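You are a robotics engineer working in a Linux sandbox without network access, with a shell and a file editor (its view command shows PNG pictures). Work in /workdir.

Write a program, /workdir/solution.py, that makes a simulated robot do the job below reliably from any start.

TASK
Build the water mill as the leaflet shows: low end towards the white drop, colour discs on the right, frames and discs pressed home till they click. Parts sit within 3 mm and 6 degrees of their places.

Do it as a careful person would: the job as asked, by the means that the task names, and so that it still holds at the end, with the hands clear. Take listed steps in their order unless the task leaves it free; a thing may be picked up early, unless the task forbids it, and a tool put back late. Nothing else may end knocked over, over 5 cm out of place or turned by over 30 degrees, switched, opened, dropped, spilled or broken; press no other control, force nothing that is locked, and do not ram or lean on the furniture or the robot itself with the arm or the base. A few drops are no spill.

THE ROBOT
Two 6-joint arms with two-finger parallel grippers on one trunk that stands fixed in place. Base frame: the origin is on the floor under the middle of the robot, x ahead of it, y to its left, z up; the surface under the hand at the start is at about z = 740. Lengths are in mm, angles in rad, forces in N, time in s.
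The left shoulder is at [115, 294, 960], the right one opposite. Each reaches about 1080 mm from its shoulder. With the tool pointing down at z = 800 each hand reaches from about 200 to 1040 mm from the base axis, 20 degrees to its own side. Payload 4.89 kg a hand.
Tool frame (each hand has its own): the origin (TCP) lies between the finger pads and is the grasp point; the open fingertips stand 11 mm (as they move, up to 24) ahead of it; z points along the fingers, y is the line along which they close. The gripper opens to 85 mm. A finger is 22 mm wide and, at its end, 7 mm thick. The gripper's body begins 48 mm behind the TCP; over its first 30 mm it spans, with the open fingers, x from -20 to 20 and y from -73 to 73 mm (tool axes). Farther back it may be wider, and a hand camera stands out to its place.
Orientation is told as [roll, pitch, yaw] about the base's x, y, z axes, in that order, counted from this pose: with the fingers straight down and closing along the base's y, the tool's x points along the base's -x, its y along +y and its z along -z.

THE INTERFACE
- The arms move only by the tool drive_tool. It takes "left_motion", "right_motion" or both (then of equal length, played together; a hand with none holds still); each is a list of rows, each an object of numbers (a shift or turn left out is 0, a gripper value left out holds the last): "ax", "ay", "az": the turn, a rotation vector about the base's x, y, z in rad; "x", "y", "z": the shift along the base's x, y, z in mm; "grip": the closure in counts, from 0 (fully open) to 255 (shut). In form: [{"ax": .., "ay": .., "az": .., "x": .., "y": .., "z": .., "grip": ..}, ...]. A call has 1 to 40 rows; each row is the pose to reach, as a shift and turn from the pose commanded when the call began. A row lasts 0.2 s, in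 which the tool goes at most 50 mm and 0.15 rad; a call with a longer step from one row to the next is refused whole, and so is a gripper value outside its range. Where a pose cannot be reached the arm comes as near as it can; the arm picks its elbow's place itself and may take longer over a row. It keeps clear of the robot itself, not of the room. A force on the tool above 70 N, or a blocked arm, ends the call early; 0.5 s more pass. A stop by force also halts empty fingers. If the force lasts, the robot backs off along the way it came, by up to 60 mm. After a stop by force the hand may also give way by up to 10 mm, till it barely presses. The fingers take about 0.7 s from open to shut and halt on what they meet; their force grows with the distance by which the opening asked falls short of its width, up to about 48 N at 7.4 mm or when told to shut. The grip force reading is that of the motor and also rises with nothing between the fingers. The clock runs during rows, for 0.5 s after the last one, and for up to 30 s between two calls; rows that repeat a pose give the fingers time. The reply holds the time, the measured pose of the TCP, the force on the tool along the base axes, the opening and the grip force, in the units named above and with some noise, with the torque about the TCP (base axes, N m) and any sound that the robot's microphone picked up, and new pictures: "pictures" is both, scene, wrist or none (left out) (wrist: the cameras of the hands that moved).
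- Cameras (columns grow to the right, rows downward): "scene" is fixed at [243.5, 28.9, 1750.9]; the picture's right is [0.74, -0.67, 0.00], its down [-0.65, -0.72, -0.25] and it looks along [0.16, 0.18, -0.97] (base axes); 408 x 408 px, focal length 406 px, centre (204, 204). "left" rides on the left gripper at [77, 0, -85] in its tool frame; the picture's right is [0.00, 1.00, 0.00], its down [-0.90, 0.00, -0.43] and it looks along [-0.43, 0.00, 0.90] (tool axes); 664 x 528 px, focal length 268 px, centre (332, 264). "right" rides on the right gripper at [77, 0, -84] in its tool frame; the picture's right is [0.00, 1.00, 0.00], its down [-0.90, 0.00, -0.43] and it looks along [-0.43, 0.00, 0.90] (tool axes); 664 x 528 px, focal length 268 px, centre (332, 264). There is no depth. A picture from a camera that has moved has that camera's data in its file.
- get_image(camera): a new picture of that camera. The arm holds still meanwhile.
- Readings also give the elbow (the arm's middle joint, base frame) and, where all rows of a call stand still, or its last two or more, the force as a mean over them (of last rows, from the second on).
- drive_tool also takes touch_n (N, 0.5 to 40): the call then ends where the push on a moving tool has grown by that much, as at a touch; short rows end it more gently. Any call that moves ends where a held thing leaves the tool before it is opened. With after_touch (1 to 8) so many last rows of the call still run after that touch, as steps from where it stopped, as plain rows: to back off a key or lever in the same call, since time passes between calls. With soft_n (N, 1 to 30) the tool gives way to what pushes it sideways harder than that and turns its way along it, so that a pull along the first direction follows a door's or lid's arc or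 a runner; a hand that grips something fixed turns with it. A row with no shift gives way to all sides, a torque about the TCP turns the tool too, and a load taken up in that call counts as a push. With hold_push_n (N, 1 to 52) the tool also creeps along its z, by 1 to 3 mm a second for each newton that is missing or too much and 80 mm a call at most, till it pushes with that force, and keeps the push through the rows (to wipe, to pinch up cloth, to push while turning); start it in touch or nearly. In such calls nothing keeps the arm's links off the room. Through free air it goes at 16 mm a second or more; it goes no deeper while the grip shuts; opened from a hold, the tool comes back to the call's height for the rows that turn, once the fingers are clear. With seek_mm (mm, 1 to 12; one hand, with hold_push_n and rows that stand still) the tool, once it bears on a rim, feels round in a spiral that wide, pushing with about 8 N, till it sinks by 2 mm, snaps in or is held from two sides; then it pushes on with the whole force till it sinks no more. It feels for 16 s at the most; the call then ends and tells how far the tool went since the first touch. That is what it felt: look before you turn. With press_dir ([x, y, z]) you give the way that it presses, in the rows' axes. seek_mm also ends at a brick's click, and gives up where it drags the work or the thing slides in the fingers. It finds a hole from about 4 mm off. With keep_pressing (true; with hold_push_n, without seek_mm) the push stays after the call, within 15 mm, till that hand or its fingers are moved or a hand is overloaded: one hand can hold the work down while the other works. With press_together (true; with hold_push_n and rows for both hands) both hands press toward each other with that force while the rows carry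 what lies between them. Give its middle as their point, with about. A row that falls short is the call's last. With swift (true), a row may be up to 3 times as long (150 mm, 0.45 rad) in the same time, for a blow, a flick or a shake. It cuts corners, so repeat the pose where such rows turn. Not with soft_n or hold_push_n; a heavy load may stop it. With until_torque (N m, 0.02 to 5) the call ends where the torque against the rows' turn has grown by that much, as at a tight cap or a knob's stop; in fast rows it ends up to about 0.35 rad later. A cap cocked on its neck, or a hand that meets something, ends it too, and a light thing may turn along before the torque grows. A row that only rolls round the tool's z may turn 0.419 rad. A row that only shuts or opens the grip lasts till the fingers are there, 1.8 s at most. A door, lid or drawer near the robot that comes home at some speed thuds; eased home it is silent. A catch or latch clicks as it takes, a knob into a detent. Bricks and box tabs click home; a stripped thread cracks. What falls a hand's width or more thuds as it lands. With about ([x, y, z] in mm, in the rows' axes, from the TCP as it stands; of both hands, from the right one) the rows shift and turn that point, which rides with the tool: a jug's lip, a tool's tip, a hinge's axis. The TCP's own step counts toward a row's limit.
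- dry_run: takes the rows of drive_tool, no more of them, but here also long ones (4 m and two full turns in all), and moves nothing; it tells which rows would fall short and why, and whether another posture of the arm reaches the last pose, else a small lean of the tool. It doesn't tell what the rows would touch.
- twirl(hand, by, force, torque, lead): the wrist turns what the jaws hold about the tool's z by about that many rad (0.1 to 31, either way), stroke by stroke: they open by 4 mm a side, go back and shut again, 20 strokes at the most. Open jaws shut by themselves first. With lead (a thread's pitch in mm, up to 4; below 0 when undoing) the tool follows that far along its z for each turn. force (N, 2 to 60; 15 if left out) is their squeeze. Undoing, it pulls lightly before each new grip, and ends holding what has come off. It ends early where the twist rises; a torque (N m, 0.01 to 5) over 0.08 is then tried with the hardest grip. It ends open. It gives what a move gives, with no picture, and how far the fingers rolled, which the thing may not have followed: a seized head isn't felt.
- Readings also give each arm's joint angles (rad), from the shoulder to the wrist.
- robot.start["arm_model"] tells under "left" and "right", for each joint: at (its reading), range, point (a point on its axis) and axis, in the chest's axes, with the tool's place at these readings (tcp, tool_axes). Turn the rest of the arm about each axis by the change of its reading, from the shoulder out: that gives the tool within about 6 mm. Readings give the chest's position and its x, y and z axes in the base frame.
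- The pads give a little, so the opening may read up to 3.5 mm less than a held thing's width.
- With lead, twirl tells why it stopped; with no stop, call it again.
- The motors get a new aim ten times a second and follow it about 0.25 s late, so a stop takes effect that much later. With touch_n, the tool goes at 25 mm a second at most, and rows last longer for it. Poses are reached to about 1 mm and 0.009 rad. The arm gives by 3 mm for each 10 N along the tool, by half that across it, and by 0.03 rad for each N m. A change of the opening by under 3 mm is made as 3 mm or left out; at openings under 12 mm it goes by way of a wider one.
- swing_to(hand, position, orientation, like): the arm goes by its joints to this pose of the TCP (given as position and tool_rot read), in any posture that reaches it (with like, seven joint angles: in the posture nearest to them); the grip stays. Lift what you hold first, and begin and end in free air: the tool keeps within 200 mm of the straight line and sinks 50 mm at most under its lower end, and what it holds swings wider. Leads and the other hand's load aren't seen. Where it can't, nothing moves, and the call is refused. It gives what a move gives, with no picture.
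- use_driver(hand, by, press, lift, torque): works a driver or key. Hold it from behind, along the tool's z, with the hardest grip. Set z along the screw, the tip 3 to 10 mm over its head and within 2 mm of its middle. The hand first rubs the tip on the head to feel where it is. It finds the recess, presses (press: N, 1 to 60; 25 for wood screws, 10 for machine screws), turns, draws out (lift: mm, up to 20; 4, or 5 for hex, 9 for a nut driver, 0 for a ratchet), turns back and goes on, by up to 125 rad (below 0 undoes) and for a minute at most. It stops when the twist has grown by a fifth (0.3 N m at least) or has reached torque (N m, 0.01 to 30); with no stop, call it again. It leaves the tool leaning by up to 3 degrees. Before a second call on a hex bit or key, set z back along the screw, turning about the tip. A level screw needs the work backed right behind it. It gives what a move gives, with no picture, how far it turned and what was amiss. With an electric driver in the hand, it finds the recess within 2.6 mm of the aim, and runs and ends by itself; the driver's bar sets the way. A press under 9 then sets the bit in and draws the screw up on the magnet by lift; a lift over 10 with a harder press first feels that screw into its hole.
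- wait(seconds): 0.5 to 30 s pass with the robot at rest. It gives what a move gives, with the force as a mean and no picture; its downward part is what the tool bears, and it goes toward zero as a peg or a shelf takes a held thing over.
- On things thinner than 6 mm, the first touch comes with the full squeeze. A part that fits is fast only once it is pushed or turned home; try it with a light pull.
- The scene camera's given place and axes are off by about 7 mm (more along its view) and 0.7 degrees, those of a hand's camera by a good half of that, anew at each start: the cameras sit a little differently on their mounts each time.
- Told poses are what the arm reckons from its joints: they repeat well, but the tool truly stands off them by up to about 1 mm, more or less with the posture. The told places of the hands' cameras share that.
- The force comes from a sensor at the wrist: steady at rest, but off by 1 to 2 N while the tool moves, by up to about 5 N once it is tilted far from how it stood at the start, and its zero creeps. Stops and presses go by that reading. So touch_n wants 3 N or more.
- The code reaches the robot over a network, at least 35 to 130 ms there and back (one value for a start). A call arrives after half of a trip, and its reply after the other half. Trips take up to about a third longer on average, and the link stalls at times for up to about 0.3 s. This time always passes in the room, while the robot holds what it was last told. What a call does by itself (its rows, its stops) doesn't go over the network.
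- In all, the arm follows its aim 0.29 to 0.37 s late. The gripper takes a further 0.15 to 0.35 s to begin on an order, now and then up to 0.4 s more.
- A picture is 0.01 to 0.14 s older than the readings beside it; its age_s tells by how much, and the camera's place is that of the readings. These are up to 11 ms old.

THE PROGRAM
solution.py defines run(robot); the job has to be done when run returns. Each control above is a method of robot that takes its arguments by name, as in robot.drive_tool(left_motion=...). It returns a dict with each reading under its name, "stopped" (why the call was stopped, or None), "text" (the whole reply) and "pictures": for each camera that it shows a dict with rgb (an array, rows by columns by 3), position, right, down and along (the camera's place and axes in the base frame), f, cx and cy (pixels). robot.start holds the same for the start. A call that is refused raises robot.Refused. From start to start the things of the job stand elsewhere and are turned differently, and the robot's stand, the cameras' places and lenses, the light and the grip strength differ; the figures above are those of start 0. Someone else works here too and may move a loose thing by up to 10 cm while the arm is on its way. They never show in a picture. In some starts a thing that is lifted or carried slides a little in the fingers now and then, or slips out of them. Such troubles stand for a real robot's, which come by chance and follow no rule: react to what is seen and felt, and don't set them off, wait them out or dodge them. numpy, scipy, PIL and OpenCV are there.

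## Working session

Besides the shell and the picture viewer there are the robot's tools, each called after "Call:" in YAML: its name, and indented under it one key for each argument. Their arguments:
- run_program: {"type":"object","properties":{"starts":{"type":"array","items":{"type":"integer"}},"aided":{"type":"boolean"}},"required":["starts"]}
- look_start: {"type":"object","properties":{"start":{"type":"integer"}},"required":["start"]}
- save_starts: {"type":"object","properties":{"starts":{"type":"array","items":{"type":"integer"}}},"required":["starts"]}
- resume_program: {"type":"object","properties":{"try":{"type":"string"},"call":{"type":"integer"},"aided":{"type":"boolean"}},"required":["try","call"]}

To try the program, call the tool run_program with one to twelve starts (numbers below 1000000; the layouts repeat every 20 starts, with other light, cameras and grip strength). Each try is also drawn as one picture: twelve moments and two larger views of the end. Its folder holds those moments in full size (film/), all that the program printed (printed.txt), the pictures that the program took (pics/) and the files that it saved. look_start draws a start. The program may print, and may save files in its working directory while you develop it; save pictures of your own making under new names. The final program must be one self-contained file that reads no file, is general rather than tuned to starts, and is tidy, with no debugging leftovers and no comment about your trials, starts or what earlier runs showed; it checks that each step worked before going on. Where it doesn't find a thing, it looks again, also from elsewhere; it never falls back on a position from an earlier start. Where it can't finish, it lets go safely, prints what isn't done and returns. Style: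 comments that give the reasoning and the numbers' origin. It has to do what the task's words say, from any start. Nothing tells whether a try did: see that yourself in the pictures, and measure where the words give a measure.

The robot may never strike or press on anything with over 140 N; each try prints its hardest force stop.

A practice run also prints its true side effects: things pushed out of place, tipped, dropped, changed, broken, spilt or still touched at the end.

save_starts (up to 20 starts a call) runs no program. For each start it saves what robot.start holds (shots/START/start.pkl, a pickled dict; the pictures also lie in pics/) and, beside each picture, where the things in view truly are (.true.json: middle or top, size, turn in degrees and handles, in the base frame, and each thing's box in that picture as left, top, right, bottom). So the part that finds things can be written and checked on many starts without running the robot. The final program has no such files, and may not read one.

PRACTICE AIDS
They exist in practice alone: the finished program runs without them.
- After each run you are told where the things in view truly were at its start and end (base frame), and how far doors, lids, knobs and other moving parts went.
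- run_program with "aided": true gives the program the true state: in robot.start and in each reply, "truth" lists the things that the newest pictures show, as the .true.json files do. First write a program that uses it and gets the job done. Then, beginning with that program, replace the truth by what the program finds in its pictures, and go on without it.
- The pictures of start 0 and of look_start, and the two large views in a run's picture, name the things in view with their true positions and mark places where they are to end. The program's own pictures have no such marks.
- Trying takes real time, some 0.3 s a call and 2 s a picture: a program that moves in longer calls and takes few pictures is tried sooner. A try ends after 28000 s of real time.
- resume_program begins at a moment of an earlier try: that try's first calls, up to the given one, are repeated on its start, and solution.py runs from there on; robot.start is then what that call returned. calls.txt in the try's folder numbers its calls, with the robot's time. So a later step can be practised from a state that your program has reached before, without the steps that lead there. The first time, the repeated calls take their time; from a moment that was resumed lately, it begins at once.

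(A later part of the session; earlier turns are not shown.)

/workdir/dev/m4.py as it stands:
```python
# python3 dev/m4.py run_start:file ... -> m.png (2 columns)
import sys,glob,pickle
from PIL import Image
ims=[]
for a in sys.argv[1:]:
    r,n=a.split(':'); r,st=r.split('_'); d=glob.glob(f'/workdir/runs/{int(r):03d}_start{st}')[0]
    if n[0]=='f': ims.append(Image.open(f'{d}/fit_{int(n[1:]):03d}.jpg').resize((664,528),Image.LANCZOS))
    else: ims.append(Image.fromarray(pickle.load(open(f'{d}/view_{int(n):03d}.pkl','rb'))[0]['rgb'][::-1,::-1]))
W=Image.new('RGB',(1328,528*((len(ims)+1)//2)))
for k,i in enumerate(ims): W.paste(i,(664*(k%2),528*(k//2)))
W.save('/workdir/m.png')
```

View /workdir/m1.png

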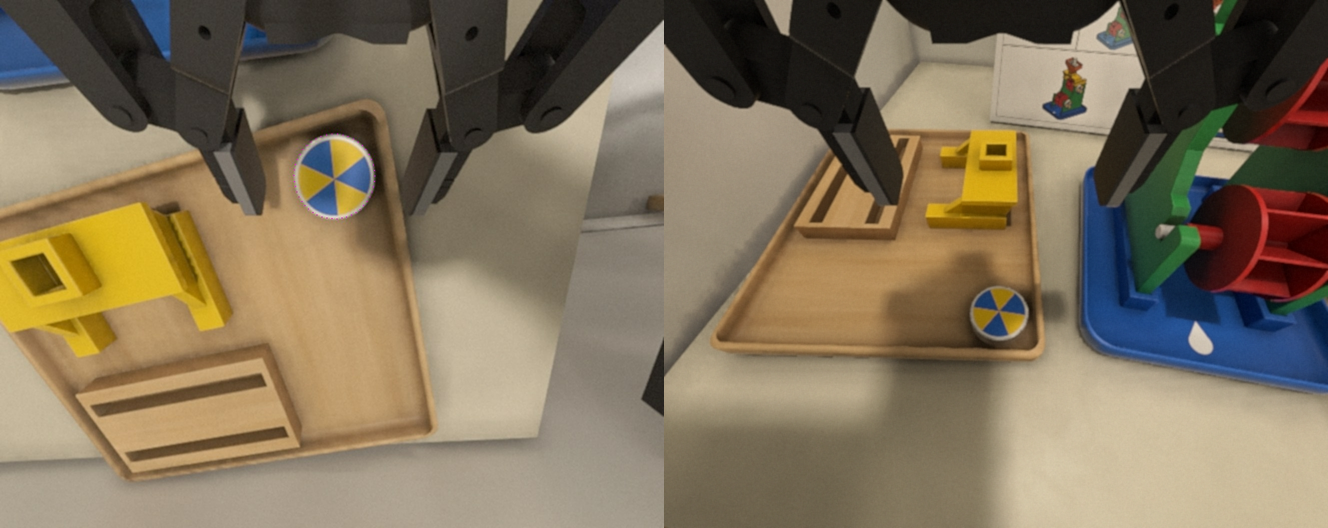

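```bash
cd /workdir && sed -n 354,452p src/30_vision.py; for a in 42:342 47:380 47:625 47:666; do s=${a%:*}; n=${a#*:}; echo "--- $a"; grep -n "" runs/034_start$s/log.txt | awk -F: -v n="#$n " '{l[NR]=$0} index($0,n){k=NR} END{for(i=k-14;i<=k+3;i++) print l[i]}' | grep -v "fit \(wheel\|bridge\|strainer\|basin\)\| l [0-9]*r  p\|checkpoint" | cut -d: -f2- | cut -c1-170; done
```

```text
def blobs(mask):
    """The connected patches of a mask as (area, middle, mask), the largest first."""
    _, labels, stats, middles = cv2.connectedComponentsWithStats(mask.astype(np.uint8))
    for k in 1 + np.argsort(-stats[1:, 4]):
        yield stats[k, 4], middles[k], labels == k


class Patch:
    """What a view shows of a part that lies anyhow near a point."""

    COMPASS = unit(circle(1, 20))

    def __init__(self, view, shape, known, near):
        self.view, scale = view, view.scale_at(near)
        stray = view.stray(shape, known, near)
        self.own = np.zeros_like(stray)
        for area, middle, mask in itertools.islice(blobs(stray), 12):
            if norm(middle - view.project(near)) < (shape.radius + 30) * scale and \
                    40 < area / scale ** 2 < 6 * shape.radius ** 2:
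                self.own[mask] = 1
        if not self.own.any():
            return
        # The part may also be behind other things, and its white sides show no better than the table.
        hidden = np.maximum(view.masks["hiding"] * (1 - self.own), view.outline(known, ("white", "pie")))
        self.allowed = np.maximum(self.own, closed(np.maximum(self.own, hidden), 2))
        if "white" in shape.patch_tints:
            self.allowed = np.maximum(self.allowed, grown(self.own, 14 * scale) * (1 - view.masks["blue"]))
        outside = cv2.distanceTransform((self.allowed == 0).astype(np.uint8), cv2.DIST_L2, 5)
        self.distance = cv2.GaussianBlur(outside, (0, 0), 1)
        self.downhill = np.dstack(np.gradient(self.distance)[::-1])
        # How far it reaches in each direction, and whether it may go on unseen there.
        pixels = np.argwhere(self.own)[:, ::-1]
        furthest = pixels[(pixels @ self.COMPASS.T).argmax(0)]
        self.middle, self.reach = pixels.mean(0), (furthest * self.COMPASS).sum(1)
        beyond = grown(-grown(-self.allowed * (1 - self.own), 2), 4)
        self.cut = (beyond[furthest[:, 1], furthest[:, 0]] > 0) | ~view.shows(furthest, 3)

    def pulls(self, points, tolerance):
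        """How the patch pulls on sets of points: the points, directions in the picture, pixels, weights.

        Points outside it are pulled in. The outermost ones are pulled to its rim, but
        less so from further inside than `tolerance`, since a second part may share the patch.
        """
        pixels = self.view.project(points)
        index = np.clip(pixels + 0.5, 0, self.view.size - 1).astype(int)
        outside = self.distance[index[..., 1], index[..., 0]] * self.view.shows(pixels)
        reaches = pixels @ self.COMPASS.T
        outermost = np.take_along_axis(points, reaches.argmax(1)[..., None], axis=1)
        excess = reaches.max(1) - self.reach
        weight = np.where(excess > 0, np.where(self.cut, 0.02, 1.0), 1 / (1 + (excess / tolerance) ** 2))
        return (np.hstack([points, outermost]),
                np.hstack([self.downhill[index[..., 1], index[..., 0]], np.tile(self.COMPASS, (len(points), 1, 1))]),
                np.hstack([outside, excess]), np.hstack([(outside > 0) / (1 + outside / tolerance), weight]))

    def likeness(self, thing):
        """The overlap of the patch and a thing's outline, as a share of both together."""
        outline = self.view.outline([thing], thing.shape.patch_tints)
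        excess = (outline * (1 - 0.8 * self.allowed - 0.2 * self.own)).sum()
        return (outline * self.own).sum() / (self.own.sum() + excess + 1)


def crossing(patches, near):
    """The point where the lines of sight through the middles of some patches meet."""
    normal, target = 1e-3 * np.eye(3), 1e-3 * near
    for patch in patches:
        ray = unit(patch.view.rays(patch.middle))
        across = np.eye(3) - np.outer(ray, ray)
        normal, target = normal + across, target + across @ patch.view.T[:3, 3]
    return np.linalg.solve(normal, target)


def tumble(patches, shape, near, starts=600):
    """Different poses in which a shape matches its patches, the best first.

    The shape starts turned in many ways, and the patches pull on it (Gauss-Newton).
    """
    axes = Rotation.random(starts, random_state=0).as_matrix()
    middles = np.tile(crossing(patches, near), (starts, 1))
    for tolerance in np.geomspace(40, 2, 30):
        points = (shape.patch_points - shape.middle) @ axes.transpose(0, 2, 1) + middles[:, None]
        normal, gradient, cost = 0.1 * np.diag([1, 1, 1] + [shape.radius ** 2 / 4] * 3), 0, 0
        for patch in patches:
            pulled, directions, miss, weight = patch.pulls(points, tolerance)
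            slope = patch.view.slopes(pulled, directions)
            jacobian = np.concatenate([slope, np.cross(pulled - middles[:, None], slope)], axis=2)
            weighted = (jacobian * weight[..., None]).transpose(0, 2, 1)
            normal, gradient = normal + weighted @ jacobian, gradient + weighted @ miss[..., None]
            cost = cost + np.log1p(weight * miss ** 2).sum(1)
        change = -np.linalg.solve(normal, gradient)[..., 0]
        middles, axes = middles + change[:, :3], turn(change[:, 3:]) @ axes
    distinct, outlines = [], []
    for k in np.argsort(cost):
        T = pose(middles[k] - axes[k] @ shape.middle, axes[k])
        points = apply(T, shape.skin)
        if points[:, 2].min() > TABLE - 10 and len(distinct) < 12 and \
                all(cKDTree(points).query(other)[0].max() > 0.12 * shape.radius for other in outlines):
            distinct.append(T)
            outlines.append(points)
    return distinct
--- 42:342
#331 look left
#334 look left
#338 look left
   search disc []
   RECOGNISED disc 3 views near [560. 589. 753.] [564.  582.9 764.4] [179.97 -22.57 162.53]
===== upper disc cpu 68
   TAKE disc [564.  582.9 764.4] [179.97 -22.57 162.53] None
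#340 t545.8 l 20r g63  p[543.9, 592.2, 845.0] F[0.3, -0.5, 0.8] M[0.08, 0.05, 0.03] o64.5  
#341 t549.1 l 13r g63  p[562.1, 583.9, 819.1] F[0.3, -1.4, 0.2] M[0.16, 0.06, 0.08] o64.5  
#342 look left
   fit disc sup 0.46 n 48 dx [-0.37  0.92  0.  ] [ 0.01  0.   -0.  ] -> [563.2 583.5 764.5] [179.98 -22.56 162.53]
Setback: the disc is not where it was.
--- 47:380
#367 look left
   fit disc sup 0.22 n 119 dx [ -5.26  12.18 -10.54] [-6.38 -2.3  -0.  ] -> [421.6  36.6 999.1] [-30.83  13.98 -57.59]
#369 t605.1 l 13r g63  p[452.1, 86.9, 1031.2] F[-1.7, 4.5, 6.9] M[0.54, -0.48, 0.46] o64.0  
#370 look left
   fit disc sup 0.05 n 76 dx [3.42 0.31 0.  ] [-0.  0. -0.] -> [ 418.8   37.5 1000.7] [-30.83  13.98 -57.59]
#372 t608.5 l 7r {'touch_n': 8} p[435.2, 48.1, 1016.0] F[-1.7, 5.2, 6.7] M[0.49, -0.47, 0.52] o64.0  
#373 t610.8 l 2r g255  p[433.4, 49.9, 1017.3] F[-7.8, 11.4, 12.4] M[0.38, -0.38, 0.37] o46.8  
   TAKE disc [421.6  36.6 999.1] [-30.83  13.98 -57.59] lean in part 55 dir [ 0.58 -0.58 -0.57] world [-0.39 -0.86 -0.33] w48.0
#374 t612.3 r 2r g165  p[418.8, 5.5, 1023.7] F[1.4, -0.5, -0.6] M[0.04, 0.02, 0.12] o30.0  
#375 t614.0 r 5r  p[380.8, -9.1, 1044.1] F[1.9, 0.1, -0.1] M[-0.01, 0.12, 0.06] o30.0  
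#377 t618.3 r 17r  p[289.9, -379.8, 1120.4] F[0.3, 0.5, 0.0] M[-0.08, 0.06, -0.01] o30.0  
#380 look left
   fit disc sup 0.06 n 35 dx [1.15 0.04 0.64] [-0.02  1.01 -0.01] -> [529.5 129.6 888.2] [88.58 44.93  1.47]
   search disc []
--- 47:625
#612 t1003.9 l 2r g201  p[451.6, 69.5, 857.9] F[0.1, 0.6, 3.3] M[-0.18, -0.22, 0.06] o18.0  
#613 look left
   fit hopper sup 0.75 n 157 dx [-2.95 -2.94  0.  ] [ 0.08 -0.   -0.08] -> [387.8  25.8 753.7] [23.51 60.65 30.95]
#615 t1006.7 l 7r {'touch_n': 8} p[448.8, 70.7, 837.6] F[0.3, 0.8, 3.2] M[-0.19, -0.2, 0.08] o18.0 stopped in row 5 (left hand): the force on the tool changed by as much 
#618 t1009.5 l 2r g201  p[449.1, 66.5, 857.1] F[0.0, 0.1, 2.7] M[-0.11, -0.2, 0.04] o18.0  
#619 look left
   fit hopper sup 0.70 n 157 dx [ 0.42 -1.81 -0.  ] [ 0.06 -0.05 -0.4 ] -> [386.   25.6 753.8] [23.41 60.65 31.27]
#621 t1012.5 l 7r {'touch_n': 8} p[445.7, 70.8, 835.9] F[0.0, 0.9, 3.4] M[-0.2, -0.25, 0.07] o18.0 stopped in row 5 (left hand): the force on the tool changed by as much 
#624 t1015.2 l 2r g201  p[446.7, 66.6, 857.5] F[0.0, 0.5, 2.9] M[-0.15, -0.21, 0.05] o18.0  
#625 look left
   fit hopper sup 0.47 n 144 dx [ 0.47 -1.85 -0.01] [-0.04 -0.1  -0.33] -> [384.2  25.4 753.9] [23.17 60.57 31.38]
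Setback: the hopper is not where it was.
--- 47:666
#653 t1056.6 l 2r g201  p[441.5, 68.4, 857.1] F[-0.3, 0.7, 3.0] M[-0.18, -0.25, 0.08] o18.4  
#654 look left
   fit hopper sup 0.70 n 141 dx [ 0.79 -2.57  0.  ] [ 0.02 -0.   -0.35] -> [380.9  21.8 754.5] [21.92 61.38 33.73]
#656 t1059.5 l 7r {'touch_n': 8} p[438.0, 72.1, 836.1] F[-0.4, 0.6, 3.1] M[-0.14, -0.27, 0.07] o18.4 stopped in row 5 (left hand): the force on the tool changed by as muc
#659 t1062.2 l 2r g201  p[439.1, 69.1, 856.5] F[-0.6, 0.9, 3.6] M[-0.19, -0.34, 0.08] o18.4  
#660 look left
   fit hopper sup 0.60 n 151 dx [ 0.47 -1.86 -0.  ] [ 0.   -0.06 -0.37] -> [379.1  21.5 754.6] [21.77 61.33 33.96]
#662 t1065.1 l 7r {'touch_n': 8} p[435.6, 72.3, 836.0] F[-0.4, 0.5, 3.2] M[-0.12, -0.29, 0.05] o18.4 stopped in row 5 (left hand): the force on the tool changed by as muc
#665 t1067.9 l 3r g201  p[438.5, 70.0, 854.4] F[-0.1, 1.1, 4.5] M[-0.15, -0.43, 0.11] o18.4  
#666 look left
   fit hopper sup 0.44 n 151 dx [ 0.16 -1.2  -0.  ] [ 0.01 -0.01 -0.28] -> [378.   21.2 754.9] [21.84 61.27 34.3 ]
Setback: the hopper is not where it was.
```

```bash
cd /workdir && python3 dev/m4.py 34_42:f342 34_47:f367 34_47:f370 34_47:f380 34_47:f613 34_47:f625; grep -n "RECOG\|TAKE" runs/034_start47/log.txt | sed -n '8,40p' | cut -c1-165
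```

```text
241:   TAKE wheel [556.6   3.9 780.2] [-0.19 -0.15 -1.21] lean in part 0 dir [ 0.  0. -1.] world [ 0. -0. -1.] w44.8
272:   TAKE disc [388.3 443.2 745. ] [-0.03 -0.01 -2.74] lean in part 55 dir [ 0.    0.82 -0.57] world [ 0.04  0.82 -0.57] w48.0
300:   RECOGNISED disc 3 views near [ 351. -226.  753.] None
301:   RECOGNISED disc 0 views near [762. -73. 753.] None
309:   RECOGNISED disc 3 views near [447. 575. 753.] [429.5 553.4 768.6] [ 70.61 -89.55  96.17]
313:   TAKE disc [429.5 553.4 768.6] [ 70.61 -89.55  96.17] None
322:   TAKE disc [429.7 553.4 768.6] [ 71.26 -89.55  95.56] lean in part 90 dir [-0.97 -0.26  0.  ] world [ 0.06  0.24 -0.97] w16.0
336:   TAKE disc [487.9  96.1 956. ] [ 70.79 -29.3  102.21] lean in part 90 dir [-0. -1. -0.] world [ 0.22  0.52 -0.82] w16.0
354:   TAKE disc [ 418.8   25.2 1012.1] [ 32.02 -13.66 134.2 ] lean in part 55 dir [-0.71  0.41 -0.57] world [-0.03 -0.9  -0.43] w48.0
408:   TAKE disc [390.1 543.1 745. ] [-0.02 -0.01  9.34] lean in part 55 dir [ 0.    0.82 -0.57] world [-0.13  0.81 -0.57] w48.0
435:   RECOGNISED disc 3 views near [245. -30. 753.] None
443:   RECOGNISED disc 3 views near [388. 549. 753.] [389.2 544.1 760.2] [-180.     -0.95  104.11]
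447:   TAKE disc [389.2 544.1 760.2] [-180.     -0.95  104.11] None
455:   TAKE disc [389.7 544.3 760.1] [180.    -0.95 104.11] lean in part 135 dir [ 0.5  -0.5   0.71] world [-0.61  0.37 -0.7 ] w48.0
466:   TAKE disc [ 418.2   31.4 1019.5] [-158.83   83.04  172.17] lean in part 90 dir [ 0.26  0.97 -0.  ] world [ 0.43  0.85 -0.3 ] w16.0
478:   TAKE disc [ 492.7   89.5 1053.2] [-64.05  15.87  -5.48] None
492:   TAKE disc [421.6  36.6 999.1] [-30.83  13.98 -57.59] lean in part 55 dir [ 0.58 -0.58 -0.57] world [-0.39 -0.86 -0.33] w48.0
531:   RECOGNISED disc 3 views near [539.  21. 753.] [536.1  22.1 759.9] [180.    -0.96  52.8 ]
535:   TAKE disc [536.1  22.1 759.9] [180.    -0.96  52.8 ] None
542:   TAKE disc [536.7  21.6 759.7] [-180.     -0.96   52.8 ] lean in part 135 dir [ 0.5  -0.5   0.71] world [-0.09  0.71 -0.7 ] w48.0
553:   TAKE disc [ 418.7   30.5 1018.9] [-158.19   84.03  173.93] lean in part 90 dir [ 0.26  0.97 -0.  ] world [ 0.42  0.86 -0.29] w16.0
569:   TAKE disc [ 493.2   88.3 1053.2] [-65.22  15.34  -4.85] None
583:   TAKE disc [ 420.1   25.9 1013.6] [-24.48  15.52 -58.43] lean in part 55 dir [ 0.58 -0.58 -0.57] world [-0.4  -0.81 -0.43] w48.0
640:   TAKE bridge [526.9 421.8 744.7] [ 0.05 -0.12 89.14] lean in part 0 dir [ 0.  0. -1.] world [-0.  0. -1.] w34
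666:   RECOGNISED bridge 3 views near [510. 447. 781.] [529.1 464.8 793.4] [-170.93   23.68   73.71]
671:   TAKE bridge [529.1 464.8 793.4] [-170.93   23.68   73.71] None
678:   TAKE bridge [529.1 463.9 793.9] [-171.04   23.6    73.73] lean in part 165 dir [0.26 0.   0.97] world [-0.19 -0.1  -0.98] w20
690:   TAKE bridge [ 412.6   35.6 1040.5] [-148.78  -20.12  -91.7 ] lean in part 120 dir [-0.87  0.    0.5 ] world [ 0.28  0.66 -0.7 ] w20
709:   TAKE bridge [ 426.7   -0.1 1006.7] [  51.03  -53.5  -142.51] lean in part 24 dir [-0.41  0.   -0.91] world [ 0.26 -0.7  -0.67] w34
740:   TAKE hopper [347.3  13.5 748.2] [ 0.03 -0.03 -4.4 ] lean in part 0 dir [ 0.  0. -1.] world [ 0.  0. -1.] w56
768:   RECOGNISED hopper 3 views near [432.  30. 773.] [390.3  28.5 754.1] [23.35 60.61 30.67]
816:   RECOGNISED hopper 3 views near [425.  26. 773.] [383.7  21.6 754.3] [21.76 61.45 33.26]
864:   RECOGNISED hopper 3 views near [420.  25. 773.] [378.1  17.  754.3] [20.94 61.89 37.32]
```

View /workdir/m.png

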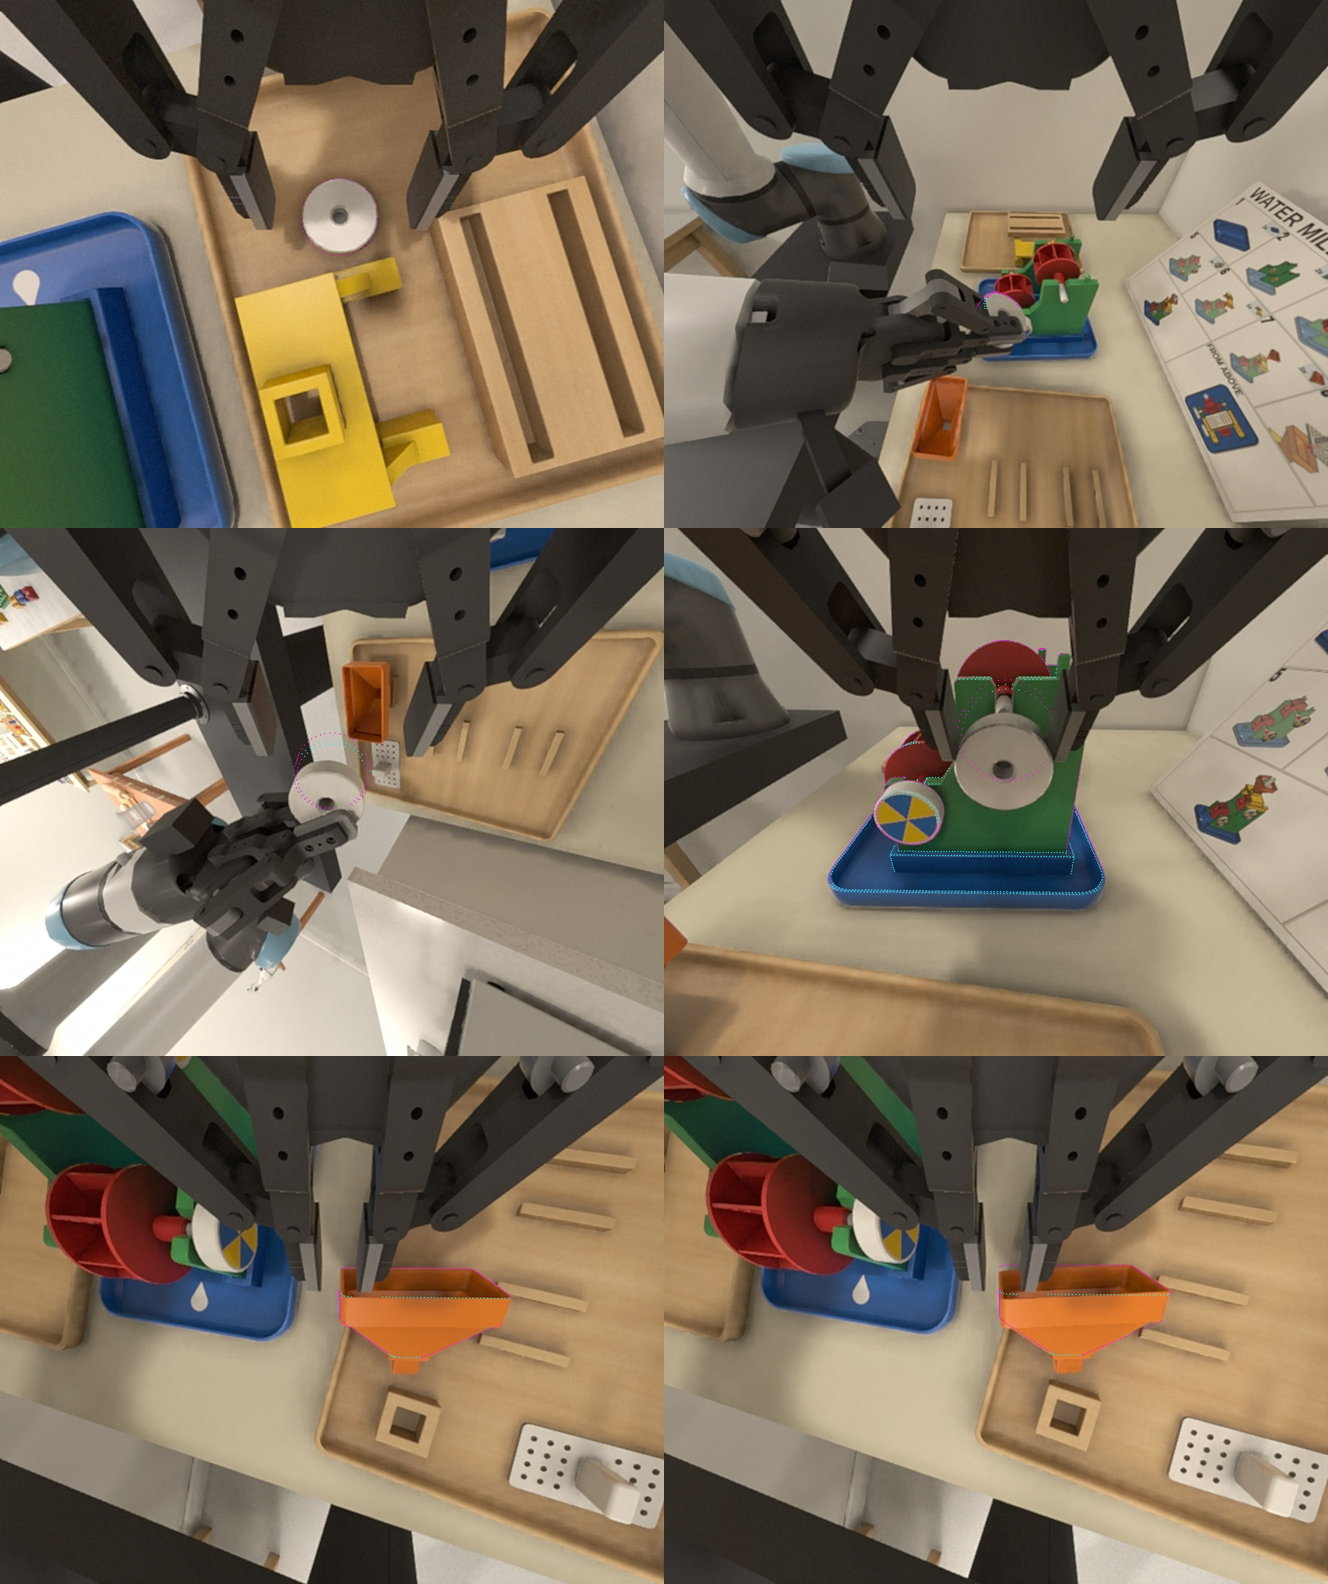

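```bash
cd /workdir && sed -n 22,128p src/30_vision.py
```

```text
class View:
    """A picture, the pose T of its camera and a mask for each colour."""

    def __init__(self, picture, cast, mount=np.eye(4)):
        axes = np.array([picture["right"], picture["down"], picture["along"]]).T
        self.told = pose(picture["position"], Rotation.from_matrix(axes).as_matrix())
        self.mount, self.T = mount, self.told @ mount
        self.focal = picture["f"]
        self.centre = np.array([picture["cx"], picture["cy"]]) - 0.5
        self.image = picture["rgb"].astype(np.float32)
        self.size = np.array(self.image.shape[1::-1])
        self.hiders, self.pads = [], None
        smooth = (cv2.GaussianBlur(self.image, (0, 0), 0.6) / cast).astype(np.float32)
        hue, sat, val = cv2.split(cv2.cvtColor(smooth, cv2.COLOR_RGB2HSV))
        hue, light = (hue + 30) % 360 - 30, np.percentile(val, 75)
        # The limits lie in the gaps between the parts' hues and saturations.
        masks = {"red": (hue < 13) & (sat > 0.42),
                 "orange": (hue > 9) & (hue < 29) & (sat > 0.5 + 0.03 * np.maximum(hue - 22, 0)),
                 "yellow": (hue > 37) & (hue < 62) & (sat > 0.42),
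                 "green": (hue > 68) & (hue < 200) & (sat > 0.2),       # teal where it mirrors the basin
                 "blue": (hue > 205) & (hue < 255) & (sat > 0.22),
                 "dark": (val < 0.48 * light) & (sat < 0.33),
                 "white": (val > 0.42 * light) & (sat < 0.29),     # also in shade; so is the table
                 "bright": (val > 0.8 * light) & (sat < 0.145)}    # white that faces up; the table is not
        masks["wood"] = (hue > 21) & (hue <= 37) & (sat > 0.31) & (val > 50) & ~masks["orange"]
        masks["pie"] = masks["blue"] | masks["yellow"]
        masks["hiding"] = np.any([masks[c] for c in ("dark", "red", "orange", "yellow", "green")], axis=0)
        masks["hole"] = val < 0.7 * cv2.morphologyEx(val, cv2.MORPH_CLOSE, np.ones((15, 15), np.uint8))
        self.masks = {name: mask.astype(np.float32) for name, mask in masks.items()}

    def project(self, points):
        seen = apply(inv(self.T), points)
        return self.centre + self.focal * seen[..., :2] / np.maximum(seen[..., 2:], 1e-3)

    def rays(self, pixels):
        flat = (pixels - self.centre) / self.focal
        return np.insert(flat, 2, 1.0, axis=-1) @ self.T[:3, :3].T

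    def slopes(self, points, normals):
        """How the pixels of some points move along their normals as the points move (base axes)."""
        seen = apply(inv(self.T), points)
        depth = np.maximum(seen[..., 2:], 20)
        away = -(normals * seen[..., :2]).sum(-1, keepdims=True) / depth
        return self.focal / depth * np.concatenate([normals, away], axis=-1) @ self.T[:3, :3].T

    def shows(self, pixels, margin=0):
        return ((pixels > margin) & (pixels < self.size - 1 - margin)).all(-1)

    def read(self, image, points, beyond):
        """An image's values at some points; `beyond` for those out of view."""
        pixels = self.project(points)
        index = np.clip(pixels + 0.5, 0, self.size - 1).astype(int)
        return np.where(self.shows(pixels), image[index[..., 1], index[..., 0]], beyond)

    def share(self, colour, points):
        return self.read(self.masks[colour], points, 0.0).mean()

    def covered(self, pixels, colour):
        """Which pixels show the gripper, or a part of another colour, in front of whatever is there."""
        u, v = np.clip(pixels + 0.5, 0, self.size - 1).astype(int).T
        return self.masks["hiding"][v, u] > self.masks[colour][v, u]

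    def scale_at(self, point):
        """Pixels for each mm at a point."""
        return self.focal / max(apply(inv(self.T), point)[2], 50.0)

    def evidence(self, shape, point, slack=0.0):
        """An image that is 1 within `slack` mm of where a shape near the point may show, else -1.

        The grippers and the other parts may hide it, so they count for little.
        """
        masks, scale = self.masks, self.scale_at(point)
        own = masks[shape.colour]
        if shape is DISC:
            # Only the discs have blue and yellow side by side.
            own = grown(own, 2 * scale + 1) * grown(masks["blue"], 22 * scale) * grown(masks["yellow"], 22 * scale)
        elif shape is STRAINER:
            # The strainer is nearly as pale as the table, but has small dark holes.
            grey = self.image.mean(2)
            filled = closed(grey, 5 * scale)
            spots = ((grey < 0.8 * filled) & (filled > 70)).astype(np.uint8)
            _, labels, stats, _ = cv2.connectedComponentsWithStats(spots)
            small = (stats[:, 2:4].max(1) < 9 * scale + 2) & (stats[:, 4] > 3 * scale ** 2)
            holes = small[labels].astype(np.float32)
            own = np.maximum(own, grown(holes, 1.5 * scale)) * grown(holes, 16 * scale)
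        return np.where(grown(own, slack * scale) > 0, 1.0, masks["hiding"] * 0.8 - 1).astype(np.float32)

    def outline(self, things, tints):
        """A mask of where the pieces of some colours of some things are in the picture."""
        mask = np.zeros(self.image.shape[:2], np.float32)
        for thing in things:
            for corners, tint in zip(thing.shape.pieces, thing.shape.tints):
                if tint in tints and apply(inv(self.T) @ thing.T, corners)[:, 2].min() > 20:
                    pixels = self.project(apply(thing.T, corners)).round().astype(np.int32)
                    cv2.fillConvexPoly(mask, cv2.convexHull(pixels), 1)
        return mask

    def stray(self, shape, known, point):
        """A mask of a shape's colour where none of the known things accounts for it."""
        scale, mask = self.scale_at(point), np.zeros(self.image.shape[:2], np.float32)
        for tint in shape.patch_tints:
            colour = {"white": "bright", "pie": "yellow"}.get(tint, tint)
            alike = ("yellow", "pie") if colour == "yellow" else (tint, "pie") if tint == "white" else (tint,)
            mask = np.maximum(mask, self.masks[colour] - grown(self.outline(known, alike), 3 * scale + 1))
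        mask = grown(-grown(-mask, 1), 1)
        # A disc's blue sectors and a strainer's holes are filled in.
        return closed(mask, 8 * scale) if "white" in shape.patch_tints else mask
```

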